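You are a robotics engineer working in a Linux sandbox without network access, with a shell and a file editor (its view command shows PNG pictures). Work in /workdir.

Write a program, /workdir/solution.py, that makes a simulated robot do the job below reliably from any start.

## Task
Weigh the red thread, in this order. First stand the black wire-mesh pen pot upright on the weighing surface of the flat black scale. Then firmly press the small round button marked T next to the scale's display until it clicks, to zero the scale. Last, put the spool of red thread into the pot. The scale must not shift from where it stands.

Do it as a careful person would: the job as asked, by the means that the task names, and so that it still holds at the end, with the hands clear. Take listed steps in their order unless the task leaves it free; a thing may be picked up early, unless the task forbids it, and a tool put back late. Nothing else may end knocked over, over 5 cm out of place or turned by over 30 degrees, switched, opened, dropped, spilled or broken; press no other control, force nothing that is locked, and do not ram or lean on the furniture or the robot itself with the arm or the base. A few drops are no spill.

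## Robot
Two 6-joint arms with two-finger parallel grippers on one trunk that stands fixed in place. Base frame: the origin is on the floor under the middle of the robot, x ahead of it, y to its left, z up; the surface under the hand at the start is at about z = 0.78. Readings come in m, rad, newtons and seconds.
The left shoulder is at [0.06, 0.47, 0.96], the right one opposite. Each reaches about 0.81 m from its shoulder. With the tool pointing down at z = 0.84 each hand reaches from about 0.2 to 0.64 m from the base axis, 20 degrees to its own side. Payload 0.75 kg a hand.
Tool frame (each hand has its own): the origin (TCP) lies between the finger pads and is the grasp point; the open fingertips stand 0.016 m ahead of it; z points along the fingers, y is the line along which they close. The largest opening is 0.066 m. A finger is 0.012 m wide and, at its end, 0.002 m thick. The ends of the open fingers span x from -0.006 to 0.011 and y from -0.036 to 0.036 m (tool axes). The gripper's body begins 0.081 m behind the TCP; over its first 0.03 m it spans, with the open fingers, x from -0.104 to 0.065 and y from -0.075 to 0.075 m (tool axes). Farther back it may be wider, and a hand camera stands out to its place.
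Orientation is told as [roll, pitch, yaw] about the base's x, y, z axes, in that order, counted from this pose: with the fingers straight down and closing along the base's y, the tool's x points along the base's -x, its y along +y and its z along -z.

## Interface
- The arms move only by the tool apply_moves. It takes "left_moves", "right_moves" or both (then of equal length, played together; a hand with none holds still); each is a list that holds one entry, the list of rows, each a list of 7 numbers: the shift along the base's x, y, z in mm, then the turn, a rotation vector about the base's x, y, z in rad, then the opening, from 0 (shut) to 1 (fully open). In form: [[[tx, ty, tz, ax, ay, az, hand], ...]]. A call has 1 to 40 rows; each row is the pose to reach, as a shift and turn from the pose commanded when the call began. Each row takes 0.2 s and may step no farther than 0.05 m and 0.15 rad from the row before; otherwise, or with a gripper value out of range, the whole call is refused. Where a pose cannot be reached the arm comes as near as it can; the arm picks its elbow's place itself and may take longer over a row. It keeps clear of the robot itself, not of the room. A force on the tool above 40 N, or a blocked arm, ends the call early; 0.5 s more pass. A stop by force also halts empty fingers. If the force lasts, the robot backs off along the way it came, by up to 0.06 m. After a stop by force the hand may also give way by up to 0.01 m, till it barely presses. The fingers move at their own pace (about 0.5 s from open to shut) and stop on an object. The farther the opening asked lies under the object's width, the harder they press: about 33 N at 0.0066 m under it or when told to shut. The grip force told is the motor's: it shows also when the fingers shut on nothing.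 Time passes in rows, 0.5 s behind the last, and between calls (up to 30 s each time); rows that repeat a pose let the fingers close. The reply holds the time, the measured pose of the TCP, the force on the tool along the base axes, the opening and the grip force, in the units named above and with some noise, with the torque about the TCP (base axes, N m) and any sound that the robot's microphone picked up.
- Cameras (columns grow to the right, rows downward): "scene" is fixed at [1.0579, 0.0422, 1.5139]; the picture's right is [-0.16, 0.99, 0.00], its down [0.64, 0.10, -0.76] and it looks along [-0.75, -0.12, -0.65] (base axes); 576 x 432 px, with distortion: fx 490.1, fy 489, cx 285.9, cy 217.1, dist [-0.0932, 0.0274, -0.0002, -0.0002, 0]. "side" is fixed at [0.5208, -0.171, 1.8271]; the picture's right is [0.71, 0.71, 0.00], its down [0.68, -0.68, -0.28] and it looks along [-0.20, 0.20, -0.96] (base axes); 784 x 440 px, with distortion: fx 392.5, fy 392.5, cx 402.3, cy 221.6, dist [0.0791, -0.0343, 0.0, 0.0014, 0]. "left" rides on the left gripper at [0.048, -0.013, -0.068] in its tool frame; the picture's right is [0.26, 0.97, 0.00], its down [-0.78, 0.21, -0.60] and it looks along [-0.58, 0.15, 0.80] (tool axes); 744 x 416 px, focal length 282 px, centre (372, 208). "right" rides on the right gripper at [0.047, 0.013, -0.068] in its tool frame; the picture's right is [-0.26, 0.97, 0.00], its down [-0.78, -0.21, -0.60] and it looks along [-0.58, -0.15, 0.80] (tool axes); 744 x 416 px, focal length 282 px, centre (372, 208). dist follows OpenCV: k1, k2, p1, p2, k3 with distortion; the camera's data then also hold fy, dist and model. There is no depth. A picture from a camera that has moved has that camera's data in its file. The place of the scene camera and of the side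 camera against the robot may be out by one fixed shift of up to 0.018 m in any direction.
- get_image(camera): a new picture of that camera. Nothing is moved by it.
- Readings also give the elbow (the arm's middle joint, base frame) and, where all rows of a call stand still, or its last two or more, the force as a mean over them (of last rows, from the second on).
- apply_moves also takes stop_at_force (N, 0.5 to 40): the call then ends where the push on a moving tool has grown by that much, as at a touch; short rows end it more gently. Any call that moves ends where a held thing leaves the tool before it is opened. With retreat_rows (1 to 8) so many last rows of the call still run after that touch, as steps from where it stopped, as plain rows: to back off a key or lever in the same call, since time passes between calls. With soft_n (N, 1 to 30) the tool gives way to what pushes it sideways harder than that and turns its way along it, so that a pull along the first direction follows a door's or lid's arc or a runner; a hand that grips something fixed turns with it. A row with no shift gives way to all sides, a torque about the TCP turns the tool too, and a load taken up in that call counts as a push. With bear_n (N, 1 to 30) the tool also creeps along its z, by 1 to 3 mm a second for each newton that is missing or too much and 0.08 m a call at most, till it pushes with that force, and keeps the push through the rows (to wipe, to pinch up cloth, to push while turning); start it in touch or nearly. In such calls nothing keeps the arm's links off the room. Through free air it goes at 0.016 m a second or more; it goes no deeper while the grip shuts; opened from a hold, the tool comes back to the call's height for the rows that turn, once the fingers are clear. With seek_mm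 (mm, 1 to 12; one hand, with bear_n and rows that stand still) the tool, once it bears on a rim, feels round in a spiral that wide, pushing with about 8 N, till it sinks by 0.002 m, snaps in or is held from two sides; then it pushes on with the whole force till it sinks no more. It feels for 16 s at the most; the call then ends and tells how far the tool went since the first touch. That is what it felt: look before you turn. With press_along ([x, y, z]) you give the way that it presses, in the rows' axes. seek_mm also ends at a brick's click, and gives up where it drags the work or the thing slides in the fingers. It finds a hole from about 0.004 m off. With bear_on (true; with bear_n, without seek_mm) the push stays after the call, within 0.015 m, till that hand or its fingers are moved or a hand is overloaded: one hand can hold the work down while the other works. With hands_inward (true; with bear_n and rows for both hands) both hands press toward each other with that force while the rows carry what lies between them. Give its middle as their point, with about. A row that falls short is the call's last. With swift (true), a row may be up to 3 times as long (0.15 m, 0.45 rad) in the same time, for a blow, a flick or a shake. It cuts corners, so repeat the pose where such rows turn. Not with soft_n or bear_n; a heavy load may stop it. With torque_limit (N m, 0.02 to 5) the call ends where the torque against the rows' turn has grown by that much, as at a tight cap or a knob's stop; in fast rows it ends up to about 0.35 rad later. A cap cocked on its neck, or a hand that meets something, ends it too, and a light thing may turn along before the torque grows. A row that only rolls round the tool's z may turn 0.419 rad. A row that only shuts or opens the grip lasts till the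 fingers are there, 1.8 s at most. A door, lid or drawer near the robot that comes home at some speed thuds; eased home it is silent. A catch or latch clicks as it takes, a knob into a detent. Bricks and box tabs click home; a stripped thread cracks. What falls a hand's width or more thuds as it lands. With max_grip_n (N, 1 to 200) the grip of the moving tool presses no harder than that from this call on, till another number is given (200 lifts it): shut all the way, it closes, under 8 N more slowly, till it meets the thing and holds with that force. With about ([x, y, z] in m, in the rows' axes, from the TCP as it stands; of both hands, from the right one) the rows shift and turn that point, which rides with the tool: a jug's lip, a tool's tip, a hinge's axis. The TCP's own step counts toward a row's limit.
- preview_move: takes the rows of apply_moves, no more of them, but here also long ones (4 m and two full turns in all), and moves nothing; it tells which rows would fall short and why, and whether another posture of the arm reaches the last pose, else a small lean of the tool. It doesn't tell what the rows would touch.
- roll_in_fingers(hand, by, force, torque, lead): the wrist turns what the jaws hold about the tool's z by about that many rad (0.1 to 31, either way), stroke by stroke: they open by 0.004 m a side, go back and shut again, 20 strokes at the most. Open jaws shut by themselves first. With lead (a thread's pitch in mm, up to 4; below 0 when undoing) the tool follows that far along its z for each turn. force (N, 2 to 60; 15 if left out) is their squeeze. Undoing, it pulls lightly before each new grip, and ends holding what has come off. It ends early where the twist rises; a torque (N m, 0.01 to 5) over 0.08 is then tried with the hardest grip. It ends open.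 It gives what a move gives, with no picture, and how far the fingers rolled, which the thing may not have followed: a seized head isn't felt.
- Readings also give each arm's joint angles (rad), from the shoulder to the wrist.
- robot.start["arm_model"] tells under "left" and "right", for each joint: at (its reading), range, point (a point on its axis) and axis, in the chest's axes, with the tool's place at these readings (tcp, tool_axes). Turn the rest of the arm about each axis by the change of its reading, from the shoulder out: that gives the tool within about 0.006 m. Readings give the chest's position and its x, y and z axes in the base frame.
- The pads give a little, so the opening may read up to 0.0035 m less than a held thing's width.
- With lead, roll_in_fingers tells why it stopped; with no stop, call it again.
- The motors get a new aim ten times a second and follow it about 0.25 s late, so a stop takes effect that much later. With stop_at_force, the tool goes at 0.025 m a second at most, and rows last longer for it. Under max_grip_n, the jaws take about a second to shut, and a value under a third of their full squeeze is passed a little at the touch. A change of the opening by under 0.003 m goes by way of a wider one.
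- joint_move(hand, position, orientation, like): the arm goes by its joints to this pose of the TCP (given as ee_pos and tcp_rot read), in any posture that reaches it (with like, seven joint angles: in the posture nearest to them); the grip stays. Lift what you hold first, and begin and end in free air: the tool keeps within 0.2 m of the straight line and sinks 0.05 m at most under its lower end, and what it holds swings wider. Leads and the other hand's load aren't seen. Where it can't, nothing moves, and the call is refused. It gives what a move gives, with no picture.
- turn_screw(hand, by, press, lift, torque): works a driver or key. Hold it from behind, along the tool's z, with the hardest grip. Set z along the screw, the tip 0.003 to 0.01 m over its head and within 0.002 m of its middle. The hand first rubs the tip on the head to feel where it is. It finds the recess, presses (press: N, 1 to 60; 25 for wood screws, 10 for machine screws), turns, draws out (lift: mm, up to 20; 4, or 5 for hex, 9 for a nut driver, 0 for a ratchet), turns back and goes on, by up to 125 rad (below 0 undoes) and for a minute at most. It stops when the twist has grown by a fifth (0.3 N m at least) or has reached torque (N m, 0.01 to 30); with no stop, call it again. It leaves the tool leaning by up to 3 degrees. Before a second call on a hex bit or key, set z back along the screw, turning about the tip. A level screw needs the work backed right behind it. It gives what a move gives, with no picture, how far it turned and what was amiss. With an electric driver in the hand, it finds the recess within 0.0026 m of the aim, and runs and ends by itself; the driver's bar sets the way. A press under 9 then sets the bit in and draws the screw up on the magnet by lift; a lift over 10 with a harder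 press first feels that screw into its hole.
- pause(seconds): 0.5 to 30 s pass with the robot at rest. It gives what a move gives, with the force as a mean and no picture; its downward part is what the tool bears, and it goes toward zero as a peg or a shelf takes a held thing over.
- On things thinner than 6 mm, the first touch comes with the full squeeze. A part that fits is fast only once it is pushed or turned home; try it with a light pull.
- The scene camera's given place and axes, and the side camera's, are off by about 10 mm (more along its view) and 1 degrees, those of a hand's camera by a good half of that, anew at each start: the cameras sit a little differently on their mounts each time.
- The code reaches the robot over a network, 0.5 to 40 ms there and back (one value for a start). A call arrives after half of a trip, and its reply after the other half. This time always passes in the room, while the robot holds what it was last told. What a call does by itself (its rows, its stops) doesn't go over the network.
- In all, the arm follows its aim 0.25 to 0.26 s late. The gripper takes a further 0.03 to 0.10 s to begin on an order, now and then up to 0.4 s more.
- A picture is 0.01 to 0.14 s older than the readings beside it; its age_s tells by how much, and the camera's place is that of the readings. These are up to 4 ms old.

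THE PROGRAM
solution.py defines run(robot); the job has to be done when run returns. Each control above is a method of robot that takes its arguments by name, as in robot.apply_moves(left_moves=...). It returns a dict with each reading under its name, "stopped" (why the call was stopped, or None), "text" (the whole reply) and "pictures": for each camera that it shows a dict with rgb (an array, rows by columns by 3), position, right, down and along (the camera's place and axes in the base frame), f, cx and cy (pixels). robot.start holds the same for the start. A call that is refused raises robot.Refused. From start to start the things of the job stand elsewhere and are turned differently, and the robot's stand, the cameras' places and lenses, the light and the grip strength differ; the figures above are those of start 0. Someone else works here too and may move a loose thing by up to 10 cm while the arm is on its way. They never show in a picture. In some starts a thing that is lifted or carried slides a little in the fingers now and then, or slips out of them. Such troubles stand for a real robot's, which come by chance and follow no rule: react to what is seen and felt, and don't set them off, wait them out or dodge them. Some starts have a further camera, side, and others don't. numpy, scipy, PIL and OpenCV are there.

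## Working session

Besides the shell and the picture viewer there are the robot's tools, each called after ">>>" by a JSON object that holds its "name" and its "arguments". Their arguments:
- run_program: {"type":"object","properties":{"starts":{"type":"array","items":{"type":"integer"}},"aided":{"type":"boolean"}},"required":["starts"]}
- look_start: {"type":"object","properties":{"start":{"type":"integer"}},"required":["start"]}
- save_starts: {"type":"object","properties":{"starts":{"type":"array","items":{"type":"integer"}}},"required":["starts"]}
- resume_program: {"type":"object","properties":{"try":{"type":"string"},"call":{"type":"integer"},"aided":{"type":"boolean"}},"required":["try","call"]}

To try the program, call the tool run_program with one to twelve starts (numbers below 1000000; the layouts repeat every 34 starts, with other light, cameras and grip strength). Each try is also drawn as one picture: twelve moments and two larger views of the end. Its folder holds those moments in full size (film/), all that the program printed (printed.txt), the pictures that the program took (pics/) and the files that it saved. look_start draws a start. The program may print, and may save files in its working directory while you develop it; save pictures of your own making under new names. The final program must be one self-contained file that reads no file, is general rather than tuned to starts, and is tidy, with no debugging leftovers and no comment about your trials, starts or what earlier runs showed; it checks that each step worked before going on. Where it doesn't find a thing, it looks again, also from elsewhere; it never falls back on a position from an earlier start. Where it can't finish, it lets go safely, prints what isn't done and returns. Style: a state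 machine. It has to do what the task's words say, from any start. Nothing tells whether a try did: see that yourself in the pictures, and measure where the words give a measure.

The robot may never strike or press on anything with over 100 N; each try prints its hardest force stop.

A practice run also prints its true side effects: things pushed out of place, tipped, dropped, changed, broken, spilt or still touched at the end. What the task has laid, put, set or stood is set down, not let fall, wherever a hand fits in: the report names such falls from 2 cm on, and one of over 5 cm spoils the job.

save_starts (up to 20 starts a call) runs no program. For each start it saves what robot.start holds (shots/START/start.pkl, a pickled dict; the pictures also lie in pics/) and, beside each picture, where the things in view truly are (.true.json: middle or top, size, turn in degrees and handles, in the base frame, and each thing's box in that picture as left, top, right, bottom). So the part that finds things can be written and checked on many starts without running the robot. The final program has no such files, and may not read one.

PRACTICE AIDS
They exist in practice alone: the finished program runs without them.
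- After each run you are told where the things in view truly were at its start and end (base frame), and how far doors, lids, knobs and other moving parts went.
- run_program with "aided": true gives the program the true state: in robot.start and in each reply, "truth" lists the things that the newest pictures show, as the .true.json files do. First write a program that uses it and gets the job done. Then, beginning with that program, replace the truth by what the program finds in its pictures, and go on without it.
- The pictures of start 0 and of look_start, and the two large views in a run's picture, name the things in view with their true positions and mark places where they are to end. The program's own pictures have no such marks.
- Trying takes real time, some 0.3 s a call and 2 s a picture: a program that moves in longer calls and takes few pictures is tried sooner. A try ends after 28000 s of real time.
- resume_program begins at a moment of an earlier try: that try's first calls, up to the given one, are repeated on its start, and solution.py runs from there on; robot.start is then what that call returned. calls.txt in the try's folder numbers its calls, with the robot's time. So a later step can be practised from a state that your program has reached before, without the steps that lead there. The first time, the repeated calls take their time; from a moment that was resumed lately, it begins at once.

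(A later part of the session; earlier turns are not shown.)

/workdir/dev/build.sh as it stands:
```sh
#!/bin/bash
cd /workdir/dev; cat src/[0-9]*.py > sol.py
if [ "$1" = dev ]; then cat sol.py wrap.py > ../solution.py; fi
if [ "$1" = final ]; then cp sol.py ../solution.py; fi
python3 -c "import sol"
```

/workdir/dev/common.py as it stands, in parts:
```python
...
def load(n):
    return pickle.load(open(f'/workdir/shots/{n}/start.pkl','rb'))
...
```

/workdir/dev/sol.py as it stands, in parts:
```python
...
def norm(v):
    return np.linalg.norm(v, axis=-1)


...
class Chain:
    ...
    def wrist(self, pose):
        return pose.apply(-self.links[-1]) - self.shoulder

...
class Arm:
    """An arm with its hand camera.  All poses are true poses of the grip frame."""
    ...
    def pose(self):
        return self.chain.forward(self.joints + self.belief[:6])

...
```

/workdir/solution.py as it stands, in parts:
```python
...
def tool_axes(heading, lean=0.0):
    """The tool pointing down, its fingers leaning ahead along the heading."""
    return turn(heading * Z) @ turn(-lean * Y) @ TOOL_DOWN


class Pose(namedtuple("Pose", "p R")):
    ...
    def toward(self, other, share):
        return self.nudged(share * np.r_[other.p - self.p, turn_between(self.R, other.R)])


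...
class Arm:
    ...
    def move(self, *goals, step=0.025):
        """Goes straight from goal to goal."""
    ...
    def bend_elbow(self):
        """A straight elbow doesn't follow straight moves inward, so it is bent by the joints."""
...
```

```bash
cd /workdir/dev; cat src/3_arm.py src/4_plan.py
```

```text
# -------------------------------------------------------------------- the arms

class Stopped(Exception):
    """A move didn't get to its end."""


def refined(mean, covariance, misfit, noise):
    """One update of an iterated Kalman filter; also gives how surprising the news was."""
    values = mean
    for _ in range(3):
        residual = misfit(values)
        slopes = np.array([(misfit(values + 1e-5 * e) - residual) / 1e-5 for e in np.eye(len(mean))]).T
        news = -residual - slopes @ (mean - values)
        inverse = np.linalg.inv(slopes @ covariance @ slopes.T + noise)
        gain = covariance @ slopes.T @ inverse
        values = mean + gain @ news
    return values, covariance - gain @ slopes @ covariance, news @ inverse @ news


class Arm:
    """An arm with its hand camera.  All poses are true poses of the grip frame."""

    def __init__(self, robot, name):
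        self.robot, self.name = robot, name
        self.chain = Chain(name, robot.start)
        self.take_readings(robot.start)
        self.opening, self.clicked = FULL_GAP, False
        self.slack = np.full(6, 0.5)
        camera = Camera(robot.start["pictures"][name])
        self.told_mount = self.mount = self.chain.forward(self.joints).inverse().then(camera.pose)
        self.finger_views, self.mount_support = [View(camera)], 0.0
        self.belief, self.covariance = self.first_belief()

    def take_readings(self, reply):
        self.reply = reply
        self.joints = np.array(reply[self.name + "_joint angles"])[MOVING_JOINTS]
        self.gap = reply[self.name + "_finger_gap"]

    @property
    def pose(self):
        return self.chain.forward(self.joints + self.belief[:6])

    # Calibration: the belief holds the errors of the six joint readings and the scale's place.

    def first_belief(self):
        """The joints' errors may be some degrees, but together they shift the fingers little."""
        def shift(values):
            return self.chain.forward(self.joints + values[:6]).p - self.chain.forward(self.joints).p

        covariance = spread(np.radians([1.5, 1.2, 1.8, 3.5, 2.0, 3.5]), 1.0, 1.0, 3.0)
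        return refined(np.zeros(9), covariance, shift, spread([0.007] * 3))[:2]

    def learn_mount(self, camera):
        if self.gap > FULL_GAP - 0.002 and (self.mount_support < 0.9 or len(self.finger_views) < 3):
            self.finger_views.append(View(camera))
            mount, support = fit_mount(self.finger_views, self.told_mount, self.gap)
            if support > 0.7:
                self.mount, self.mount_support = mount, support

    def learn_from_scale(self, view, fit):
        """Takes in a sighting of the scale; gives the scale's pose as now believed."""
        seen_from = view.camera.pose

        def misfit(values):
            camera = self.chain.forward(self.joints + values[:6]).then(self.mount)
            camera = camera.nudged(values[9:])
            scale = seen_from.then(camera.inverse()).then(scale_pose(values[6:]))
            seen = sighted_scale(fit.values)
            return np.r_[scale.p - seen.p, turn_between(seen.R, scale.R)]

        for moved in (self.covariance[6, 6] > 0.1, True):
            mean, covariance = np.r_[self.belief, np.zeros(6)], np.zeros((15, 15))
            covariance[:9, :9] = self.covariance
            covariance[9:, 9:] = spread([0.0010] * 3, [0.004] * 3)
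            if moved:
                mean[6:9] = fit.values[[0, 1, 5]]
                covariance[6:9], covariance[:, 6:9] = 0, 0
                covariance[6:9, 6:9] = spread(0.05, 0.05, 0.3)
            mean, covariance, surprise = refined(mean, covariance, misfit, 9 * fit.covariance)
            if surprise < 30:
                self.belief, self.covariance = mean[:9], covariance[:9, :9]
                return scale_pose(self.belief[6:])
        return None

    def look(self):
        camera = Camera(self.robot.get_image(camera=self.name)["pictures"][self.name])
        self.learn_mount(camera)
        view = View(camera.moved_to(self.pose.then(self.mount)))
        for corners in finger_parts(self.gap):
            view.hide(self.pose.apply(corners))
        return view

    # Motion: a joint trails its command by its load and its friction.  The slack tells where it
    # stands in that band: 0 after turning down, 1 after turning up.

    def lag(self, joints, slack):
        pose = self.chain.forward(joints)
        elbow = (turn(joints[1] * Y) @ UPPER_ARM)[0]
        wrist = norm(self.chain.wrist(pose)[:2])
        tool = norm((pose.p - self.chain.shoulder)[:2]) - wrist
        load = elbow + 0.7 * (wrist - elbow) + 0.2 * tool
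        down = np.array([-3, -6 - 103 * load, -12, -2.5, -4 - 55 * tool, -3.5])
        up = np.array([3, 3 - 22 * load, 3, 2.5, 2.5 - 25 * tool, 3.5])
        return (down + slack * (up - down)) / 1000

    def command(self, joints, slack):
        pose = self.chain.forward(joints + self.lag(joints, slack))
        return Pose(pose.apply(-TCP_TO_TIP), pose.R)

    def play(self, commands):
        """Sends commanded TCP poses as rows; the first pose is the one that is in force."""
        rows = [[*(1000 * (pose.p - commands[0].p)), *turn_between(commands[0].R, pose.R),
                 self.opening / FULL_GAP] for pose in commands[1:] + commands[-1:] * 2]
        reply = self.robot.apply_moves(**{self.name + "_moves": [np.array(rows).tolist()]})
        self.take_readings(reply)
        self.clicked |= "click" in reply.get("heard", "")
        if reply["stopped"]:
            self.slack = np.full(6, 0.5)
            raise Stopped(reply["stopped"])

    def move(self, *goals, step=0.025):
        """Goes straight from goal to goal."""
        path = list(path_through([self.pose, *goals], step, 0.085))
        for first in range(0, len(path), 24):
            joints, commands = self.joints, [self.command(self.joints, self.slack)]
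            for pose in path[first:first + 24]:
                previous, joints = joints, self.chain.inverse(pose) - self.belief[:6]
                self.slack = np.clip(self.slack + (joints - previous) / 0.004, 0, 1)
                commands.append(self.command(joints, self.slack))
            self.play([commands[0], *path_through(commands, 0.048, 0.14)][:39])
        if norm(self.pose.p - goals[-1].p) > 0.03:
            raise Stopped("the hand fell short")

    def bend_elbow(self):
        """A straight elbow doesn't follow straight moves inward, so it is bent by the joints."""
        if self.joints[2] < 0.45:
            inward = -0.06 * unit(at_height(self.chain.wrist(self.pose), 0.0))
            joints = self.chain.inverse(self.pose.shifted(inward + 0.02 * Z)) - self.belief[:6]
            goal = self.command(joints, self.slack)
            self.take_readings(self.robot.joint_move(
                hand=self.name, position=goal.p.tolist(), like=np.insert(joints, 2, 0.0).tolist(),
                orientation=Rotation.from_matrix(goal.R @ TOOL_DOWN).as_euler("xyz").tolist()))

    def reach(self, goal, within=0.003, step=0.008):
        """Moves to the goal and corrects what is left over."""
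        for _ in range(3):
            self.move(goal, step=step)
            if norm(self.pose.p - goal.p) < within:
                return
        if norm(self.pose.p - goal.p) > 0.008:
            raise Stopped("the hand is held back")

    def push_down(self):
        """One short step down; gives whether something held the hand back."""
        start = self.pose
        self.play([start, start.shifted(-0.002 * Z), start.shifted(-0.004 * Z)])
        return start.p[2] - self.pose.p[2] < 0.0014

    def feel_down(self, steps):
        return any(self.push_down() for _ in range(steps))

    def grip(self, opening):
        self.opening = opening
        self.play([self.pose] * 4)


def path_through(poses, step, angle):
    for start, goal in zip(poses, poses[1:]):
        steps = max(norm(goal.p - start.p) / step, norm(turn_between(start.R, goal.R)) / angle)
        count = max(int(np.ceil(steps)), 1)
        yield from (start.toward(goal, (k + 1) / count) for k in range(count))


# -------------------------------------------------------------------- planning

Obstacle = namedtuple("Obstacle", "centre radius top")
Plan = namedtuple("Plan", "cost arm pose goal width", defaults=(None,) * 4)

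HAND_BODY = np.array([[x, y, -0.0945] for x in np.linspace(-0.109, 0.060, 8)
                      for y in np.linspace(-0.075, 0.075, 7)]
                     + [[x, y, -0.072] for x in (0.04, 0.065) for y in (-0.03, 0.0, 0.03)])


def hand_points(gap):
    return np.vstack([finger_corners(gap, side, back) for side in (1, -1)
                      for back in np.arange(0, 0.08, 0.002)] + [HAND_BODY])


def spool_points(pose):
    return pose.apply(np.vstack([SPOOL_RADIUS * circle(16) + end * SPOOL_HALF * Z for end in (1, -1)]))


def pot_points(pose):
    return pose.apply(np.vstack([POT_RADIUS * circle(24) + z * Z for z in (0.0, POT_HEIGHT)]))


def spool_obstacles(*spools):
    return [Obstacle(spool.p, SPOOL_RADIUS if spool.R[2, 2] > 0.5 else 1.2 * SPOOL_HALF,
                     spool_points(spool)[:, 2].max()) for spool in spools if spool]


def scale_obstacles(scale):
    """The scale's border as a row of discs."""
    centres = scale.apply((SCALE_RIM.points - SCALE_CORNER * SCALE_RIM.normals)[::3])
    return [Obstacle(centre, SCALE_CORNER, SCALE_TOP) for centre in centres]


def lowest_point(pose):
    return min(pose.p[2], pose.apply(HAND_BODY)[:, 2].min())


def clearance(points, obstacles):
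    return min((np.maximum(norm(points[:, :2] - centre[:2]) - radius, points[:, 2] - top).min()
                for centre, radius, top in obstacles), default=1.0)


def penalty(value, harmless, limit):
    """0 on the harmless side, growing to 1 at the limit, without end beyond it."""
    share = max((value - harmless) / (limit - harmless), 0.0)
    return share ** 2 if share <= 1 else np.inf


def strain(arm, pose):
    """How awkward the pose is for the arm."""
    wrist, joints = arm.chain.wrist(pose), arm.chain.inverse(pose)
    room = np.minimum(joints - arm.chain.limits[:, 0], arm.chain.limits[:, 1] - joints).min()
    return (6 * penalty(norm(wrist), 0.48, 0.58) + 4 * penalty(norm(wrist[:2]), 0.25, 0.10)
            + 4 * penalty(joints[4], 0.7, 0.2) + 2 * penalty(room, 0.4, 0.1)
            + 0.3 * joints[3] ** 2 + 0.3 * joints[5] ** 2)


def overhang(pose):
    """The cost of the hand's body reaching in among the things at the back of the table."""
    return (max(pose.apply(HAND_BODY)[:, 0].max() - STORAGE_LINE, 0.0) / 0.015) ** 2


def stances(arm, point, leans, spins=range(-90, 91, 15)):
    """Axes of the tool at a point: leaning by so many degrees, spun from the arm's own heading."""
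    heading = heading_of(point - arm.chain.shoulder)
    return [tool_axes(heading + np.radians(spin), np.radians(lean)) for lean in leans for spin in spins]


def lean_of(axes):
    return float(np.arctan2(-axes[2, 0], -axes[2, 2]))


def backed_off(pose, distance):
    return pose.shifted(-distance * pose.R[:, 2])


def cheapest(plans):
    return min(plans, key=lambda plan: plan.cost, default=Plan(np.inf))


def plan_view(arm, point, distance, lean, spin=0):
    """A pose from which the hand camera has the point between the fingers."""
    sight = unit(0.0135 * X - arm.mount.p)
    wanted = stances(arm, point, [lean], [spin])[0]
    plans = []
    for axes in stances(arm, point, range(-20, 56, 5), range(-60, 61, 15)):
        pose = Pose(point - axes @ (arm.mount.p + distance * sight), axes)
        pose = pose.shifted(max(CLEAR_HEIGHT - lowest_point(pose), 0.0) * Z)
        cost = strain(arm, pose) + overhang(pose) + 6 * norm(turn_between(wanted, axes)) ** 2
        plans.append(Plan(cost, arm, pose))
    return cheapest(plans)


def pinch_pose(arm, foot, axes):
    """The fingers on the pot's wall, on the side from which their camera sees into the pot.

    Leaning fingers go less deep and farther round, so that the inner one fits the curved wall.
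    """
    lean = lean_of(axes)
    depth = np.clip(0.0135 / max(np.tan(lean), 0.1), 0.020, PINCH_DEPTH)
    ahead = (0.3 + 0.6 * lean) * depth * np.tan(lean)
    aside = arm.chain.sign * np.sqrt(((POT_RADIUS + POT_BORE) / 2) ** 2 - ahead ** 2)
    across = axes[:, 1]
    return Pose(foot + (POT_HEIGHT - depth) * Z + aside * across + ahead * np.cross(across, Z), axes)


def plan_pinch(arm, foot, lean):
    poses = (pinch_pose(arm, foot, axes) for axes in stances(arm, foot, [lean], range(-50, 51, 10)))
    return cheapest(Plan(strain(arm, pose.shifted(0.025 * Z)), arm, pose, foot) for pose in poses)


def plan_carry(arm, start, goals):
    """Where to pinch the pot at the start, and where to stand it: goals are (place, cost)."""
    plans = []
    for lean in range(5, 46, 5):
        pick = plan_pinch(arm, start, lean)
        if pick.cost < np.inf:
            cost, goal = min(((plan_pinch(arm, place, lean).cost + extra, place) for place, extra in goals),
                             key=lambda item: item[0])
            plans.append(Plan(pick.cost + cost + 10 * penalty(lean, 15, 45), arm, pick.pose, goal))
    return cheapest(plans)


def pot_stops(start, goal, scale, obstacles):
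    """Where the carried pot halts, and how high: only over places where it could be stood."""
    way = np.linspace(start, goal, int(norm(goal[:2] - start[:2]) / 0.01) + 2)
    heights = np.full(len(way), TABLE + POT_LIFT)
    heights[beyond_scale(scale, way) < POT_RADIUS + 0.015] = SCALE_TOP + POT_LIFT_OVER_THINGS
    for centre, radius, top in obstacles:
        heights[norm(way[:, :2] - centre[:2]) < POT_RADIUS + radius + 0.015] = top + POT_LIFT_OVER_THINGS
    over_things = heights > TABLE + POT_LIFT
    halts = [0]
    for k in range(1, len(way) - 1):
        if not over_things[k] and (over_things[k - 1] or over_things[k + 1] or k - halts[-1] > 8):
            halts.append(k)
    stops = []
    for first, last in zip(halts, halts[1:] + [len(way) - 1]):
        height = heights[first:last + 1].max()
        if not stops or stops[-1][2] != height:
            stops.append(at_height(way[first], height))
        stops.append(at_height(way[last], height))
    return stops


def plan_press(arm, button, obstacles):
    """The shut fingers with their lowest corner on the button."""
    hand, plans = hand_points(0.0), []
    for axes in stances(arm, button, range(0, 41, 5)):
        lean = lean_of(axes)
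        pose = Pose(button - axes[:, 0] * TIP_HALF_WIDTH * min(lean / 0.25, 0.8), axes)
        room = clearance(pose.apply(hand), obstacles)
        plans.append(Plan(strain(arm, pose) + 8 * penalty(room, 0.04, 0.005) + 4 * lean ** 2, arm, pose))
    return cheapest(plans)


def spool_grasps(arm, spool):
    """Pose, width and cost: at the top of a standing spool; across a lying one, or on its ends."""
    if spool.R[2, 2] > 0.5:
        for axes in stances(arm, spool.p, range(5, 46, 5)):
            pose = Pose(spool.p + (SPOOL_HALF - SPOOL_GRIP_DEPTH) * Z, axes)
            yield pose, 2 * SPOOL_RADIUS, 10 * (lean_of(axes) - 0.25) ** 2
        return
    for along in (spool.R[:, 2], -spool.R[:, 2]):
        for lean in np.radians(np.arange(-20, 41, 5)):
            across = Pose(spool.p - 0.006 * along - 0.004 * Z, tool_axes(heading_of(along), lean))
            yield across, 2 * SPOOL_RADIUS, 10 * (lean - 0.4) ** 2
            endwise = Pose(spool.p - 0.005 * Z, tool_axes(heading_of(np.cross(along, Z)), lean))
            yield endwise, 2 * SPOOL_HALF, 15 + 10 * (lean - 0.2) ** 2


def plan_spool_grasp(arm, spool, obstacles):
    hands = {width: hand_points(width + SPOOL_ROOM) for width in (2 * SPOOL_RADIUS, 2 * SPOOL_HALF)}
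    plans = []
    for pose, width, cost in spool_grasps(arm, spool):
        cost += strain(arm, pose) + overhang(pose)
        if cost < np.inf and lowest_point(pose) > pose.p[2] - 0.001:
            points = np.vstack([backed_off(pose, back).apply(hands[width]) for back in (0, 0.025, 0.05)])
            cost += 8 * penalty(clearance(points, obstacles), 0.03, 0.002)
            plans.append(Plan(cost, arm, pose, width=width))
    return cheapest(plans)


def plan_insertion(arm, foot, held, gap):
    """The pose that takes the spool (held: its pose in the grip frame) deepest into the pot."""
    hand, plans = hand_points(gap + SPOOL_RELEASE), []
    for axes in stances(arm, foot, range(0, 41, 4), range(-30, 31, 15)):
        spool = spool_points(held) @ axes.T
        points = np.vstack([hand @ axes.T, spool])
        for depth in np.arange(0.06, 0.0, -0.001):
            centre, radius = cv2.minEnclosingCircle(np.float32(points[points[:, 2] < depth, :2]))
            if radius < POT_BORE - 0.002:
                pose = Pose(foot + np.r_[np.negative(centre), POT_HEIGHT - depth], axes)
                fall = POT_HEIGHT - POT_FLOOR - depth + spool[:, 2].min()
                plans.append(Plan(strain(arm, pose.shifted(0.02 * Z)) + fall / 0.002, arm, pose))
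                break
    return cheapest(plans)
```

```bash
cd /workdir/dev; cat src/5_job.py
```

```text
# --------------------------------------------------------------------- the job

STAND, ZERO, FILL = "stand the pot on the scale", "zero the scale", "put the red thread into the pot"


class Job:
    """Each state is a method that does one step, checks it and gives the next state."""

    MOST_VISITS = 10
    GRID_STEP = 0.004

    def __init__(self, robot):
        self.robot = robot
        self.right, self.left = self.arms = Arm(robot, "right"), Arm(robot, "left")
        self.room = {name: View(Camera(picture)) for name, picture in robot.start["pictures"].items()
                     if name in ("scene", "side")}
        self.grid = table_grid(WORK_AREA, self.GRID_STEP)
        self.bare = np.zeros(self.grid.shape[:2], bool)
        self.scale = self.pot = self.spool = self.green = None
        self.arm, self.plan = self.right, None
        self.load = self.held = self.picked = None   # what the hand holds, how, and where it took it
        self.calibrated, self.regrips = set(), 0
        self.done = dict.fromkeys((STAND, ZERO, FILL), False)

    def run(self):
        state, visits = self.find_scale, Counter()
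        while state and visits[state] < 2 * self.MOST_VISITS:
            visits[state] += 1
            if visits[state] > self.MOST_VISITS or visits[self.give_up]:
                state = self.give_up
            try:
                state = state()
            except (Stopped, self.robot.Refused):
                state = self.recover
        missing = [step for step, done in self.done.items() if not done]
        if missing:
            print("Not done:", "; ".join(missing))

    # Moving about

    def travel(self, arm, goal, opening):
        """Backs off to a clear height, crosses over and comes in along the fingers."""
        def clear(pose):
            return backed_off(pose, max(CLEAR_HEIGHT - lowest_point(pose), 0.0) / -pose.R[2, 2])

        arm.bend_elbow()
        if lowest_point(arm.pose) < CLEAR_HEIGHT - 0.005:
            arm.move(clear(arm.pose), step=0.015)
        arm.opening = opening
        arm.move(clear(goal))
        if lowest_point(goal) < CLEAR_HEIGHT - 0.001:
            arm.move(goal, step=0.012)

    def park(self, arm):
        rest = Pose(np.array([0.26, -0.54 * arm.chain.sign, 1.06]), tool_axes(0.0))
        if norm(arm.pose.p - rest.p) > 0.03:
            self.travel(arm, rest, FULL_GAP)

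    def take_over(self, arm):
        """Parks the other arm, and calibrates this one at its first use."""
        self.park(self.left if arm is self.right else self.right)
        self.arm = arm
        if self.scale and arm not in self.calibrated:
            self.survey_scale(arm, self.scale.p)

    def holds_load(self):
        return self.arm.gap > (0.001 if self.load == "pot" else 0.015)

    def set_down(self, touching):
        """Lowers the load till it rests, lets go and backs off."""
        arm = self.arm
        if arm.pose.p[2] < touching.p[2] + 0.016:
            arm.move(touching.shifted(0.018 * Z), step=0.008)
        arm.move(touching.shifted(0.006 * Z), step=0.006)
        arm.feel_down(8)
        self.let_go(PINCH_OPENING if self.load == "pot" else arm.gap + 0.012)
        arm.move(backed_off(arm.pose, 0.06), step=0.008)

    def let_go(self, opening):
        """Opens the fingers, and notes where the load was last."""
        last = upright(self.arm.pose.then(self.held).p)
        self.pot, self.spool = (last, self.spool) if self.load == "pot" else (self.pot, last)
        self.load = None
        self.arm.grip(opening)

    # Looking

    def look(self, arm):
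        """A view from the hand; whatever it shows of the scale improves the calibration."""
        view = arm.look()
        if self.load == "spool":
            fit = fit_held_spool(view, arm.pose, arm.pose.then(self.held))
            if fit.support > 0.6:
                self.held = arm.pose.inverse().then(fit.values)
            view.hide(spool_points(arm.pose.then(self.held)))
        if arm in self.calibrated:
            self.learn(arm, view, fit_scale(view, arm.belief[6:], (6, 4, 3, 2, 2)))
            self.bare |= bare_table(view, self.grid)
        return view

    def learn(self, arm, view, fit):
        scale = fit.support > 0.8 and fit.seen > 0.3 and arm.learn_from_scale(view, fit)
        if scale:
            self.scale = scale
            view.camera = view.camera.moved_to(arm.pose.then(arm.mount))
        return bool(scale)

    def look_at(self, arm, point, distance, lean, spin=0):
        plan = plan_view(arm, point, distance, lean, spin)
        if plan.cost < np.inf:
            self.travel(arm, plan.pose, FULL_GAP)
        return self.look(arm)

    def survey_scale(self, arm, place):
        """Looks at the scale from several sides; gives whether it is there."""
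        self.calibrated.discard(arm)
        self.look_at(arm, place - 0.14 * arm.chain.sign * Y, 0.40, 20)
        sightings = 0
        for distance, lean, spin in ((0.36, 20, 0), (0.30, 30, 25), (0.30, 10, -25), (0.34, 40, -15)):
            view = self.look_at(arm, place, distance, lean, spin)
            if self.learn(arm, view, find_scale(view, around(place, 0.16))):
                place, sightings = self.scale.p, sightings + 1
                self.bare |= bare_table(view, self.grid)
                self.spool_in(view)
            if sightings == 3:
                break
        if sightings >= 2:
            self.calibrated.add(arm)
        return sightings >= 2

    def places_to_search(self, last_seen, detect):
        """Where it was last seen, where the room's cameras show it, then the whole table."""
        def hints():
            fits = [fit for view in self.room.values() for fit in detect(view)]
            return [fit.values.p for fit in sorted(fits, key=lambda fit: -fit.support)[:3]]

        yield from [last_seen.p] if last_seen else hints()[:1]
        for arm in self.arms:
            self.park(arm)
        self.room = {name: View(Camera(self.robot.get_image(camera=name)["pictures"][name]))
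                     for name in self.room}
        yield from hints()
        yield from (np.array([x, y, TABLE]) for y in (-0.5, -0.3, -0.1, 0.1, 0.3) for x in (0.38, 0.58))

    def arm_nearest(self, point):
        """The arm in use, unless the other is much better placed."""
        return min(self.arms, key=lambda arm: norm(point - arm.chain.shoulder) - 0.2 * (arm is self.arm))

    def pot_in(self, view, area):
        """Whether the view shows the pot, on the table or on the scale; notes where."""
        fit = max((find_pot(view, area, foot, self.scale, 0.004) for foot in (TABLE, SCALE_TOP)), key=merit)
        found = fit.support > 0.65 and fit.seen > 0.22
        if found:
            self.note_pot(fit.values)
        return found

    def note_pot(self, pose):
        """The pot is kept as if it stood upright under its rim."""
        self.pot = upright(pose.apply(POT_HEIGHT * Z) - POT_HEIGHT * Z)
        off_middle = abs(self.scale.local(self.pot.p) - PAN)[:2]
        self.done[STAND] = bool(np.all(off_middle < PAN_HALF - POT_RADIUS - 0.002))

    def spool_in(self, view):
        """Whether the view shows the red spool; notes where, and the green one too."""
        red, green = ([fit.values for fit in find_spools(view, channel, self.scale) if fit.support > 0.55]
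                      for channel in (0, 1))
        self.spool, self.green = (red or [self.spool])[0], (green or [self.green])[0]
        return bool(red)

    def pot_obstacle(self):
        return Obstacle(self.pot.p, POT_RADIUS, self.pot.p[2] + POT_HEIGHT)

    # Routes

    def pan_goals(self, arm):
        """The pan's middle, or a little nearer to an arm that would have to stretch."""
        pan = self.scale.apply(PAN)
        ways = [unit(at_height(each.chain.shoulder, SCALE_TOP) - pan) for each in (arm, self.right)]
        places = [pan + 0.015 * way for way in (0 * Z, *ways, unit(sum(ways)))]
        stretches = [max(norm(place - self.right.chain.shoulder) - 0.6, 0) for place in places]
        return [(place, 50 * norm(place - pan) + 100 * far) for place, far in zip(places, stretches)]

    def handover_places(self):
        """Bare places on the table, those first that both arms reach best."""
        room = cv2.distanceTransform(np.uint8(self.bare), cv2.DIST_L2, 3) * self.GRID_STEP
        places = [at_height(point, TABLE) for point in self.grid[room > POT_RADIUS + 0.015]]
        places = [place for place in places
                  if place[0] > self.scale.p[0] - 0.14 and norm(place - self.pot.p) > 0.03]
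        return sorted(places, key=lambda p: max(norm(p - arm.chain.shoulder) for arm in self.arms))

    def plan_route(self):
        """The pot's next carry: straight to the pan, or to a place where the other arm takes over."""
        plans = [plan_carry(arm, self.pot.p, self.pan_goals(arm)) for arm in self.arms]
        for place in self.handover_places()[:1]:
            for first, second in (self.arms, self.arms[::-1]):
                leg = plan_carry(first, self.pot.p, [(place, 0.0)])
                rest = plan_carry(second, place, self.pan_goals(second))
                plans.append(leg._replace(cost=leg.cost + rest.cost + 8))
        return cheapest(plans)

    def pot_at(self, place, axes):
        """The hand's pose that has the held pot's foot at the place, with no point of it lower."""
        hand = Pose(0 * Z, axes)
        pot = hand.then(self.held)
        return hand.shifted(place - at_height(pot.p, pot_points(pot)[:, 2].min()))

    def plan_fetch(self, arms):
        """How to take the spool, with an arm that can also put it into the pot."""
        obstacles = [self.pot_obstacle(), *spool_obstacles(self.green), *scale_obstacles(self.scale)]
        plans = []
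        for arm in arms:
            plan = plan_spool_grasp(arm, self.spool, obstacles)
            if plan.cost < np.inf:
                held = plan.pose.inverse().then(self.spool)
                rest = plan_insertion(arm, self.pot.p, held, plan.width - 0.003)
                plans.append(plan._replace(cost=plan.cost + rest.cost + 10 * (arm is not self.arm)))
        return cheapest(plans)

    # States

    def find_scale(self):
        def detect(view):
            fit = find_scale(view)
            return [fit._replace(values=sighted_scale(fit.values))]

        self.take_over(self.right)
        for place in self.places_to_search(None, detect):
            if self.survey_scale(self.right, at_height(place, SCALE_TOP)):
                return self.find_pot
        return self.give_up

    def find_pot(self):
        for place in self.places_to_search(self.pot, lambda view: [find_pot(view, scale=self.scale)]):
            self.take_over(self.arm_nearest(place))
            for distance, lean, spin in ((0.28, 25, 0), (0.34, 10, 25), (0.26, 40, -25)):
                view = self.look_at(self.arm, at_height(place, TABLE + 0.06), distance, lean, spin)
                if self.pot_in(view, around(place, 0.18)):
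                    if not self.done[STAND]:
                        return self.approach_pot
                    if not self.done[ZERO]:
                        return self.zero_scale
                    return self.check_result if shows_red_in(view, self.pot) else self.find_spool
        self.done[STAND] = False
        return self.give_up

    def approach_pot(self):
        self.plan, before = self.plan_route(), self.pot
        if self.plan.cost == np.inf:
            return self.give_up
        self.take_over(self.plan.arm)
        self.travel(self.arm, backed_off(self.plan.pose, 0.075), PINCH_OPENING)
        if not self.pot_in(self.look(self.arm), around(before.p, 0.15)):
            return self.find_pot
        return self.approach_pot if norm(self.pot.p - before.p) > 0.02 else self.grasp_pot

    def grasp_pot(self):
        arm = self.arm
        for distance in (0.045, 0.0):
            arm.reach(backed_off(pinch_pose(arm, self.pot.p, self.plan.pose.R), distance))
            fit = fit_pot(self.look(arm), self.pot, [0.003] * 3 + [0.03] * 2, (10, 6, 4, 3, 3), self.scale)
            if fit.support < 0.4:
                return self.find_pot
            self.note_pot(fit.values)
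        arm.grip(0.0)
        self.load, self.picked, self.held = "pot", arm.pose, arm.pose.inverse().then(self.pot)
        return self.carry_pot if self.holds_load() else self.recover

    def carry_pot(self):
        """Low and in short legs; where the pot has slid far, it is stood down for a new grip."""
        arm, goal = self.arm, self.plan.goal
        first, start = arm.pose, arm.pose.then(self.held).p
        last = plan_pinch(arm, goal, round(np.degrees(lean_of(self.plan.pose.R)))).pose
        for stop in pot_stops(start, goal, self.scale, spool_obstacles(self.spool, self.green)):
            share = norm(stop[:2] - start[:2]) / (norm(goal[:2] - start[:2]) + 1e-6)
            arm.move(self.pot_at(stop, first.toward(last, share).R), step=0.015)
            if not self.holds_load():
                return self.recover
            fit = fit_held_pot(self.look(arm), arm.pose, arm.pose.then(self.held), self.scale)
            if fit.support > 0.4:
                self.held = arm.pose.inverse().then(fit.values)
            depth = POT_HEIGHT - self.held.inverse().p[2]
            if (fit.support <= 0.4 or depth < LEAST_PINCH_DEPTH) and share < 0.99 and self.regrips < 3:
                self.regrips += 1
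                self.plan = self.plan._replace(goal=at_height(stop, floor_under(stop, self.scale)))
                break
        return self.stand_pot

    def stand_pot(self):
        self.set_down(self.pot_at(self.plan.goal, self.arm.pose.R))
        return self.find_pot

    def zero_scale(self):
        obstacles = [self.pot_obstacle(), *spool_obstacles(self.spool, self.green)]
        plan = cheapest(plan_press(arm, self.scale.apply(BUTTON), obstacles) for arm in self.arms)
        if plan.cost == np.inf:
            return self.give_up
        arm, on_scale = plan.arm, self.scale.inverse().then(plan.pose)
        self.take_over(arm)
        self.travel(arm, backed_off(self.scale.then(on_scale), 0.05), FULL_GAP)
        self.look(arm)
        arm.grip(0.0)
        arm.reach(self.scale.then(on_scale).shifted(0.018 * Z))
        self.look(arm)
        arm.reach(self.scale.then(on_scale).shifted(0.008 * Z), step=0.005)
        arm.clicked = False
        arm.feel_down(6)
        for _ in range(3):
            arm.push_down()
            if arm.clicked:
                break
        arm.move(self.scale.then(on_scale).shifted(0.025 * Z), step=0.008)
        zero = shows_zero(self.look(arm), self.scale)
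        if zero is None:
            zero = shows_zero(self.look_at(arm, self.scale.apply(DISPLAY), 0.22, 10), self.scale)
        self.done[ZERO] = arm.clicked and zero is not False
        return self.find_spool if self.done[ZERO] else self.find_pot

    def find_spool(self):
        for place in self.places_to_search(self.spool, lambda view: find_spools(view, 0, self.scale)):
            self.take_over(self.arm_nearest(place))
            for distance, lean, spin in ((0.28, 25, 0), (0.34, 10, -25)):
                if self.spool_in(self.look_at(self.arm, at_height(place, TABLE), distance, lean, spin)):
                    return self.approach_spool
        return self.give_up

    def approach_spool(self):
        self.plan, before = self.plan_fetch(self.arms), self.spool
        if self.plan.cost == np.inf:
            return self.give_up
        self.take_over(self.plan.arm)
        self.travel(self.arm, backed_off(self.plan.pose, 0.06), self.plan.width + SPOOL_ROOM)
        if not self.spool_in(self.look(self.arm)):
            return self.find_spool
        plan = self.plan_fetch([self.arm])
        if plan.width != self.plan.width or norm(self.spool.p - before.p) > 0.012:
            return self.approach_spool
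        self.plan = plan
        return self.grasp_spool

    def grasp_spool(self):
        arm, grasp = self.arm, self.plan.pose
        for distance in (0.028, 0.0):
            arm.reach(backed_off(grasp, distance), within=0.0025, step=0.006)
            before = self.spool
            if not self.spool_in(self.look(arm)) or norm(self.spool.p - before.p) > 0.007:
                return self.find_spool
            grasp = grasp.shifted(self.spool.p - before.p)
        arm.grip(0.0)
        held = arm.pose.inverse().then(self.spool)
        self.load, self.picked, self.held = "spool", arm.pose, Pose(held.p * [1, 0, 1], held.R)
        return self.carry_spool if self.holds_load() else self.recover

    def carry_spool(self):
        """Up and toward the pot; looks past the spool whether the pot still stands on the scale."""
        arm = self.arm
        arm.move(Pose(at_height(arm.pose.p, SPOOL_CARRY_HEIGHT), arm.pose.R), step=0.015)
        aside = arm.chain.sign * np.cross(unit(at_height(self.pot.p - arm.chain.shoulder, 0)), Z)
        for offset, lean in ((0.08, 25), (0.09, 40), (-0.08, 25)):
            plan = plan_view(arm, self.pot.p + 0.06 * Z + offset * aside, 0.24, lean)
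            if plan.cost < np.inf:
                arm.move(plan.pose.shifted(max(SPOOL_CARRY_HEIGHT - plan.pose.p[2], 0) * Z), step=0.015)
            if not self.holds_load():
                return self.recover
            if self.pot_in(self.look(arm), around(self.pot.p, 0.12)):
                return self.put_spool_in if self.done[STAND] else self.put_back
        return self.put_back

    def put_spool_in(self):
        arm = self.arm
        plan = plan_insertion(arm, at_height(self.pot.p, SCALE_TOP), self.held, arm.gap)
        if plan.cost == np.inf:
            return self.put_back
        over = Pose(at_height(plan.pose.p, SPOOL_CARRY_HEIGHT), plan.pose.R)
        arm.move(over, step=0.015)
        arm.reach(plan.pose.shifted(0.02 * Z))
        arm.reach(plan.pose, step=0.005)
        self.let_go(arm.gap + SPOOL_RELEASE if self.holds_load() else arm.opening)
        arm.move(over, step=0.008)
        return self.check_result

    def check_result(self):
        """From two sides, the pot must show on the pan with the red thread in it."""
        sightings = 0
        for distance, lean, spin in ((0.24, 15, 0), (0.24, 30, -35), (0.26, 15, 35), (0.24, 40, 0)):
            view = self.look_at(self.arm, self.pot.p + 0.04 * Z, distance, lean, spin)
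            if self.pot_in(view, around(self.pot.p, 0.06)) and self.done[STAND]:
                sightings += shows_red_in(view, self.pot)
            if sightings == 2:
                self.done[FILL] = True
                return self.finish
        return self.find_spool if self.done[STAND] else self.find_pot

    def put_back(self):
        """Sets the load down where it was taken from."""
        arm = self.arm
        height = max(arm.pose.p[2], self.picked.p[2] + 0.05 if self.load == "pot" else SPOOL_CARRY_HEIGHT)
        arm.move(*(Pose(at_height(pose.p, height), pose.R) for pose in (arm.pose, self.picked)), step=0.015)
        self.set_down(self.picked.shifted(0.01 * Z))
        return self.find_pot

    def recover(self):
        """After a stop or a miss: goes on if the load is in the fingers, else looks for it."""
        self.arm.grip(self.arm.opening)
        if self.load and self.holds_load():
            return self.carry_pot if self.load == "pot" else self.carry_spool
        if self.load:
            self.let_go(PINCH_OPENING if self.load == "pot" else SPOOL_ROOM)
        return self.find_pot if self.calibrated else self.find_scale

    def give_up(self):
        if self.load and self.holds_load():
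            self.put_back()
        return self.finish()

    def finish(self):
        for arm in self.arms:
            self.park(arm)
        return None


def run(robot):
    Job(robot).run()
```

```bash
cd /workdir/dev; sed -n 232,325p src/2_vision.py; cat wrap.py; cat t_all.py; ls ../runs | tail -30
```

```text
                           outer, X + side * Y),
                  edges_of(corner + np.linspace(-0.003, 0.003, 7)[:, None] * X, X, Z)]
    return joined(parts)


def finger_corners(gap, side, back):
    """The finger's cross-section so far behind its end."""
    return np.array([[x, side * (gap / 2 + y), -back]
                     for x in (-TIP_HALF_WIDTH - FINGER_FRONT * back, TIP_HALF_WIDTH + FINGER_BACK * back)
                     for y in (FINGER_INNER * back, TIP_THICKNESS + FINGER_OUTER * back)])


def finger_parts(gap):
    """The corners of each finger's blade and root."""
    for side in (1, -1):
        yield np.vstack([finger_corners(gap, side, back) for back in (0.0, 0.065)])
        yield np.array([[x, side * (gap / 2 + y), z] for y in (0.006, 0.026) for x, z in FINGER_ROOT])


def fit_mount(views, mount, gap):
    """The hand camera's pose in the grip frame, from pictures of the open fingers."""
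    brightest = np.max([view.grey for view in views], axis=0)
    view, edges = View(views[0].camera), finger_edges(gap)
    camera = view.camera.moved_to(mount)
    _, _, across = in_picture(camera, edges)
    steps = np.arange(-0.016, 0.0161, 0.001)
    shifts = lattice(steps, steps, 1.5 * steps[::2]) @ mount.R.T
    pixels = camera.project(edges.points - shifts[:, None])
    start = np.r_[shifts[contrast(brightest, pixels, 3 * across).sum(axis=1).argmax()], 0, 0, 0]
    fit = fit_edges(view, brightest, lambda v: (camera.moved_to(mount.nudged(v)), edges),
                    np.zeros(6), spread([0.008] * 3, [0.005] * 3), (5, 3, 2, 2), start)
    return mount.nudged(fit.values), fit.support


# ------------------------------------------------------------------ the scale

def scale_outline():
    rim, display = [], []
    for quarter in range(4):
        R = turn(quarter * np.pi / 2 * Z)
        wide, long = np.roll(SCALE_HALF, quarter) - SCALE_CORNER
        angles = np.r_[np.zeros(22), np.linspace(0, np.pi / 2, 6)[1:-1]]
        out = np.c_[np.cos(angles), np.sin(angles), 0 * angles]
        core = wide * X + np.r_[np.linspace(-long, long, 22), [long] * 4][:, None] * Y
        rim.append(placed(edges_of(core + SCALE_CORNER * out, np.cross(Z, out), out), Pose(0 * Z, R)))
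        wide, long = np.roll(DISPLAY_HALF, quarter)
        line = wide * X + np.arange(-long + 0.003, long - 0.002, 0.004)[:, None] * Y
        display.append(placed(edges_of(line, Y, -X), Pose(DISPLAY, R)))
    return joined(rim), joined(display)


SCALE_RIM, DISPLAY_FRAME = scale_outline()


def scale_pose(values):
    return Pose(at_height(values, SCALE_TOP), turn(values[2] * Z))


def scale_edges(pose, eye):
    """The outline as seen from the eye; on the sides that face it, the plate's lower edge."""
    facing = np.clip(dot(pose.local(eye) - SCALE_RIM.points, SCALE_RIM.normals) / 0.01, 0, 1)
    rim = SCALE_RIM._replace(points=SCALE_RIM.points - SCALE_PLATE * facing[:, None] * Z)
    return placed(joined([rim, DISPLAY_FRAME]), pose.shifted(-SCALE_BEVEL * Z))


def beyond_scale(scale, points):
    """How far points lie outside the scale's outline, seen from above (below 0 inside)."""
    excess = abs(scale.local(points)[..., :2]) - (SCALE_HALF - SCALE_CORNER)
    return norm(np.maximum(excess, 0)) + np.minimum(excess.max(axis=-1), 0) - SCALE_CORNER


def floor_under(point, scale):
    return SCALE_TOP if scale and beyond_scale(scale, point) < 0 else TABLE


def scale_candidates(view, area=WORK_AREA, count=3):
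    """Likely values of (x, y, yaw) for the scale."""
    edge_map = EdgeMap(view, SCALE_TOP, area)
    outline = joined([SCALE_RIM, DISPLAY_FRAME])
    yaws = np.radians(np.arange(0, 360, 5))
    scores = np.array([edge_map.match(placed(outline, Pose(0 * Z, turn(yaw * Z))), 1.2) for yaw in yaws])
    for place in peaks(scores.max(axis=0), count):
        best = scores[:, place[0], place[1]].argmax()
        for yaw in (yaws[best], yaws[best] - np.pi):
            yield np.r_[edge_map.grid[place], yaw]


def sighted_scale(values):
    return Pose(values[:3], turn(np.r_[values[3:5], 0]) @ turn(values[5] * Z))


def fit_scale(view, guess, radii):
    """The scale's place, tilt and yaw, as a view shows them whose camera may be somewhat off."""
    mean = np.r_[at_height(guess, SCALE_TOP), 0, 0, guess[2]]


# ===================== DEV WRAPPER =====================
import pickle as _pk, time as _tm, traceback as _tb
_LOG, _TXT, _T, _J = [], [], {}, []
def _say(*a): _TXT.append(' '.join(str(x) for x in a))
def _mm(v): return np.round(1000 * np.asarray(v), 1).tolist()
def _truth(r):
    for t in r.get('truth') or []:
        k = t['name']
        if k == 'thread spool':
            k = 'green' if (t.get('yaw') == -90 and 'green' not in _T) or ('green' in _T and norm(np.array(t['centre']) - _T['green']['centre']) < .012) else 'red'
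        _T[k] = t
def _tr():
    return ' '.join('%s%s/t%s' % (k[:3], _mm(_T[k]['centre']), _T[k].get('tilt')) for k in ('pen pot', 'red') if k in _T)
class _Robot:
    def __init__(s, r): s._r = r; s.start = r.start; s.Refused = r.Refused; s.n = 0; _truth(r.start)
    def __getattr__(s, k):
        def f(**kw):
            r = getattr(s._r, k)(**kw); s.n += 1; _truth(r)
            if k == 'apply_moves':
                h = 'left' if 'left_moves' in kw else 'right'; rows = kw[h + '_moves'][0]
                extra = {q: r[q] for q in r if not q.startswith(('left', 'right', 'chest')) and q not in ('clock', 'text', 'truth', 'pictures', 'stops so far') and not q.startswith('stopped in') and r[q]}
                _say('  #%d %s n%d d%s g%.2f' % (s.n, h[0], len(rows), np.round(rows[-1][:3], 1).tolist(), rows[-1][6]), {q: v for q, v in kw.items() if 'moves' not in q} or '', 'F', r.get(h + '_mean force', r[h + '_ft_force']), 'gap', r[h + '_finger_gap'], extra or '')
            elif k == 'get_image' and kw['camera'] in ('scene', 'side'):
                _LOG.append(dict(n=s.n, cam=kw['camera'], pic=r['pictures'][kw['camera']], state=_J[-1] if _J else ''))
            return r
        return f
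def _hook(owner, name, after):
    old = owner[name] if isinstance(owner, dict) else getattr(owner, name)
    def new(*a, **k):
        r = old(*a, **k); after(r, *a, **k); return r
    new.__name__ = name
    if isinstance(owner, dict): owner[name] = new
    else: setattr(owner, name, new)
def _looked(v, arm):
    _LOG.append(dict(n=arm.robot.n, cam=arm.name, pic=v.camera.picture, pose=tuple(v.camera.pose), grip=tuple(arm.pose), mount=tuple(arm.mount), gap=arm.gap, truth=dict(_T), state=_J[-1] if _J else ''))
    _say('  look', len(_LOG) - 1, '#%d' % arm.robot.n, _tr())
_hook(Arm, 'look', _looked)
_hook(Arm, 'play', lambda r, arm, *a, **k: _TXT.append(_TXT.pop() + ' at %s' % _mm(arm.pose.p)))
_hook(Arm, 'move', lambda r, arm, *g, **k: _TXT.append(_TXT.pop() + ' err %s w%.3f' % (_mm(arm.pose.p - g[-1].p), norm(arm.chain.wrist(arm.pose)))))
_hook(Arm, 'learn_from_scale', lambda r, arm, v, f: _say('   scale %.2f/%.2f' % (f.support, f.seen), r and _mm(r.p[:2]), np.round(np.degrees(arm.belief[[0, 1, 2, 3, 4, 5, 8]]), 1).tolist(), 'mount %.2f' % arm.mount_support))
_depth = [0]
def _fit_hook(name):
    old = globals()[name]
    def new(*a, **k):
        _depth[0] += 1
        try: r = old(*a, **k)
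        finally: _depth[0] -= 1
        if not _depth[0]:
            for f in (r if isinstance(r, list) else [r]):
                if f is None: _say('  ', name, None); continue
                v = f.values
                _say('  ', name, a[1] if name == 'find_spools' else '', (_mm(v.p), 'tilt %.1f' % np.degrees(np.arccos(np.clip(v.R[2, 2], -1, 1)))) if isinstance(v, Pose) else np.round(v, 3).tolist(), '%.2f/%.2f' % (f.support, f.seen))
                if _LOG and isinstance(v, Pose): _LOG[-1].setdefault('fits', []).append((name, tuple(v), tuple(a[0].camera.pose)))
        return r
    globals()[name] = new
for _n in ('find_pot', 'fit_pot', 'find_spools', 'find_scale', 'fit_held_pot', 'fit_held_spool', 'find_lying_pot'):
    if _n in globals(): _fit_hook(_n)
for _n in ('shows_zero', 'shows_red_in'): _hook(globals(), _n, lambda r, *a, _n=_n: _say('  ', _n, r))
_hook(Job, 'plan_route', lambda r, job: _say('   route', r.arm and r.arm.name, '%.1f' % r.cost, r.pose and round(np.degrees(lean_of(r.pose.R))), r.pose and _mm(r.goal)))
def _state_hook(name):
    old = getattr(Job, name)
    def new(self):
        _J.append(name); _say('==', name, '#%d' % self.robot.n, 'cpu %.0f' % _tm.process_time(), _tr()); return old(self)
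    new.__name__ = name
    setattr(Job, name, new)
import inspect as _in
_names = list(vars(Job))
for _n in _names[_names.index('find_scale'):]:
    if _in.isfunction(vars(Job)[_n]) and len(_in.signature(vars(Job)[_n]).parameters) == 1: _state_hook(_n)
_run = run
def run(robot):
    try: _run(_Robot(robot))
    except Exception: _say(_tb.format_exc()); print(_tb.format_exc()[-500:])
    finally:
        open('trace.txt', 'w').write('\n'.join(_TXT) + '\n'); _pk.dump(_LOG, open('log.pkl', 'wb'))
        print(' '.join(''.join(w[:2] for w in j.split('_')) if '_' in j else j for j in _J))
import sys
from common import *
import sol as S
from t_start import tr
class R: pass
for n in range(int(sys.argv[1]),int(sys.argv[2])):
    r=R(); r.start=load(n); T=tr(n); J=S.Job(r); J.scale=S.scale_pose(T['scale']); J.pot=S.upright(S.at_height(T['pot'],.78))
    G=np.dstack([J.grid,0*J.grid[...,0]]); J.bare=(S.beyond_scale(J.scale,G)>.008)&(G[...,0]>.3)&(G[...,0]<.6)
    o=[str(n)]
    for k in range(3):
        p=J.plan_route()
        if p.cost==np.inf: o.append('INF'); break
        o.append('%s L%.0f c%.0f %d'%(p.arm.name[0],np.degrees(S.lean_of(p.pose.R)),p.cost,len(S.pot_stops(J.pot.p,p.goal,J.scale,[])))); J.pot=S.upright(p.goal)
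        if p.goal[2]>.79: break
    J.spool=S.upright(T['red']); J.green=S.upright(T['green'])
    ob=[J.pot_obstacle(),*S.spool_obstacles(J.spool,J.green)]
    p=S.cheapest(S.plan_press(a,J.scale.apply(S.BUTTON),ob) for a in J.arms); o.append('P%s%.0f'%(p.arm.name[0],p.cost))
    p=J.plan_fetch(J.arms); o.append('F%s%.0f'%(p.arm and p.arm.name[0],p.cost))
    print(' | '.join(o))
007_start0
007_start1
007_start2
007_start23
007_start30
007_start9
008_start11
008_start12
008_start13
008_start14
008_start15
008_start17
008_start18
008_start20
008_start22
008_start26
008_start6
008_start8
009_start13
009_start16
009_start18
009_start22
009_start24
009_start25
010_start13
010_start16
010_start18
010_start22
010_start27
010_start33
```

```bash
cd /workdir/runs; grep -n -B6 -A12 -i "block" 010_start18/trace.txt | cut -c1-220 | head -80; grep -n joint_move 010_start18/calls.txt | cut -c1-400
```

```text
1-== find_scale #0 cpu 1 pen[400.0, 31.0, 829.0]/t0 red[467.0, -458.0, 801.0]/t0
2:  #2 l n24 d[-16.4, 529.5, -19.3] g1.00  F [-0.01, -1.74, -8.11] gap 0.0661 {'stopped': 'stopped in row 24 (left hand): the arm was blocked; the commanded pose is now the measured one'}
3-== recover #2 cpu 1 pen[400.0, 31.0, 829.0]/t0 red[467.0, -458.0, 801.0]/t0
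4-  #3 r n5 d[0.0, 0.0, 0.0] g1.00  F [0.84, 0.63, 0.53] gap 0.0661  at [335.2, -347.6, 1052.6]
5-== find_scale #3 cpu 1 pen[400.0, 31.0, 829.0]/t0 red[467.0, -458.0, 801.0]/t0
6-  #5 l n21 d[-6.5, 468.0, -38.7] g1.00  F [-8.47, -3.28, -6.06] gap 0.0661  at [258.6, 545.0, 1068.1] err [-1.4, 5.0, 8.1] w0.388
7-   find_scale  [0.423, -0.186, 0.811, 0.01, -0.014, 5.064] 0.97/1.00
8-   find_scale  [0.436, -0.195, 0.798, -0.001, 0.019, 5.063] 0.93/1.00
9-  #6 r n7 d[-62.6, 11.9, 19.2] g1.00  F [9.72, 4.66, 6.21] gap 0.0661  at [275.8, -336.5, 1069.3] err [-0.6, -0.6, -3.4] w0.392
10-  look 0 #7 pen[400.0, 31.0, 829.0]/t0 red[467.0, -458.0, 801.0]/t0
11-  #8 r n8 d[6.7, 106.8, -72.9] g1.00  F [0.58, -1.16, 6.12] gap 0.0661  at [283.6, -231.3, 1002.3] err [0.4, -0.8, 1.6] w0.356
12-  look 1 #9 pen[400.0, 31.0, 829.0]/t0 red[467.0, -458.0, 801.0]/t0
13-   find_scale  [0.42, -0.194, 0.796, -0.05, -0.015, 5.123] 1.00/0.99
14-   scale 1.00/0.99 [419.8, -188.6] [-0.6, -0.4, 0.1, 1.5, -0.9, 1.6, 291.3] mount 0.95
1:1 1.7 s joint_move
4:4 10.8 s joint_move
```

```bash
cd /workdir/runs; head -12 010_start18/calls.txt | cut -c1-300; cd ../dev; python3 - <<'E'
from common import *
import sol as S
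class R: pass
for n in range(0,40):
    r=R(); r.start=load(n)
    a=[S.Arm(r,k) for k in ('left','right')]
    print(n, [ (round(x.joints[2],2), round(float(S.norm(x.chain.wrist(x.pose))),3)) for x in a], np.round(a[0].joints,2) if a[0].joints[2]<.45 else '', np.round(a[0].pose.p,3) if a[0].joints[2]<.45 else '')
E
```

```text
1 1.7 s joint_move
2 7.6 s apply_moves
3 9.1 s apply_moves
4 10.8 s joint_move
5 15.6 s apply_moves
6 23.9 s apply_moves
7 23.9 s get_image
8 26.8 s apply_moves
9 26.8 s get_image
10 30.3 s apply_moves
11 30.3 s get_image
12 34.2 s apply_moves
0 [(np.float64(0.96), 0.563), (np.float64(1.42), 0.496)]  
1 [(np.float64(1.57), 0.47), (np.float64(1.4), 0.5)]  
2 [(np.float64(1.28), 0.52), (np.float64(1.12), 0.543)]  
3 [(np.float64(1.65), 0.452), (np.float64(1.52), 0.479)]  
4 [(np.float64(0.84), 0.575), (np.float64(1.58), 0.468)]  
5 [(np.float64(1.3), 0.517), (np.float64(1.45), 0.491)]  
6 [(np.float64(1.73), 0.437), (np.float64(1.39), 0.501)]  
7 [(np.float64(0.87), 0.572), (np.float64(1.47), 0.487)]  
8 [(np.float64(0.78), 0.58), (np.float64(1.34), 0.51)]  
9 [(np.float64(0.94), 0.564), (np.float64(1.55), 0.473)]  
10 [(np.float64(0.75), 0.583), (np.float64(1.43), 0.495)]  
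11 [(np.float64(1.73), 0.437), (np.float64(1.55), 0.473)]  
12 [(np.float64(1.0), 0.557), (np.float64(1.52), 0.479)]  
13 [(np.float64(1.19), 0.533), (np.float64(1.38), 0.503)]  
14 [(np.float64(0.95), 0.564), (np.float64(1.56), 0.47)]  
15 [(np.float64(1.29), 0.518), (np.float64(1.35), 0.508)]  
16 [(np.float64(0.98), 0.56), (np.float64(1.34), 0.509)]  
17 [(np.float64(1.11), 0.544), (np.float64(1.37), 0.505)]  
18 [(np.float64(0.15), 0.606), (np.float64(1.74), 0.434)] [1.12 0.87 0.15 0.   2.13 1.11] [0.285 0.    1.049]
19 [(np.float64(1.15), 0.539), (np.float64(1.45), 0.491)]  
20 [(np.float64(1.19), 0.532), (np.float64(1.33), 0.512)]  
21 [(np.float64(1.1), 0.546), (np.float64(1.44), 0.492)]  
22 [(np.float64(0.97), 0.561), (np.float64(1.4), 0.501)]  
23 [(np.float64(1.56), 0.472), (np.float64(1.48), 0.485)]  
24 [(np.float64(0.97), 0.562), (np.float64(1.17), 0.536)]  
25 [(np.float64(1.54), 0.474), (np.float64(1.53), 0.477)]  
26 [(np.float64(1.25), 0.524), (np.float64(1.41), 0.498)]  
27 [(np.float64(1.01), 0.556), (np.float64(1.38), 0.502)]  
28 [(np.float64(0.87), 0.572), (np.float64(1.44), 0.493)]  
29 [(np.float64(1.0), 0.558), (np.float64(1.48), 0.486)]  
30 [(np.float64(1.54), 0.475), (np.float64(1.45), 0.491)]  
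31 [(np.float64(1.54), 0.474), (np.float64(1.39), 0.501)]  
32 [(np.float64(1.42), 0.497), (np.float64(1.11), 0.544)]  
33 [(np.float64(1.12), 0.542), (np.float64(1.28), 0.519)]  
34 [(np.float64(0.91), 0.568), (np.float64(1.42), 0.497)]  
35 [(np.float64(1.57), 0.469), (np.float64(1.36), 0.507)]  
36 [(np.float64(1.3), 0.516), (np.float64(1.08), 0.549)]  
37 [(np.float64(0.76), 0.582), (np.float64(1.5), 0.481)]  
38 [(np.float64(0.87), 0.572), (np.float64(1.3), 0.516)]  
39 [(np.float64(1.21), 0.53), (np.float64(1.43), 0.495)]  
```

```bash
cd /workdir/dev; ./build.sh dev; cat >> ../solution.py <<'E'

def run(robot):
    a = Arm(robot, 'left')
    for k in range(3):
        print('before', np.round(a.joints, 2), np.round(a.pose.p, 3))
        if a.joints[2] > .45: break
        a.bend_elbow()
        print(a.reply['text'][:300].replace('\n', ' | '))
    print('after', np.round(a.joints, 2), np.round(a.pose.p, 3))
    rest = Pose(np.array([0.26, -0.54 * a.chain.sign, 1.06]), tool_axes(0.0))
    for k in range(4):
        try: a.move(a.pose.toward(rest, 0.1))
        except Stopped as e: print(e)
        print('moved', np.round(a.joints, 2), np.round(a.pose.p, 3), np.round(a.reply['left_joint angles'],2))
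E
```

```text
(no output)
```

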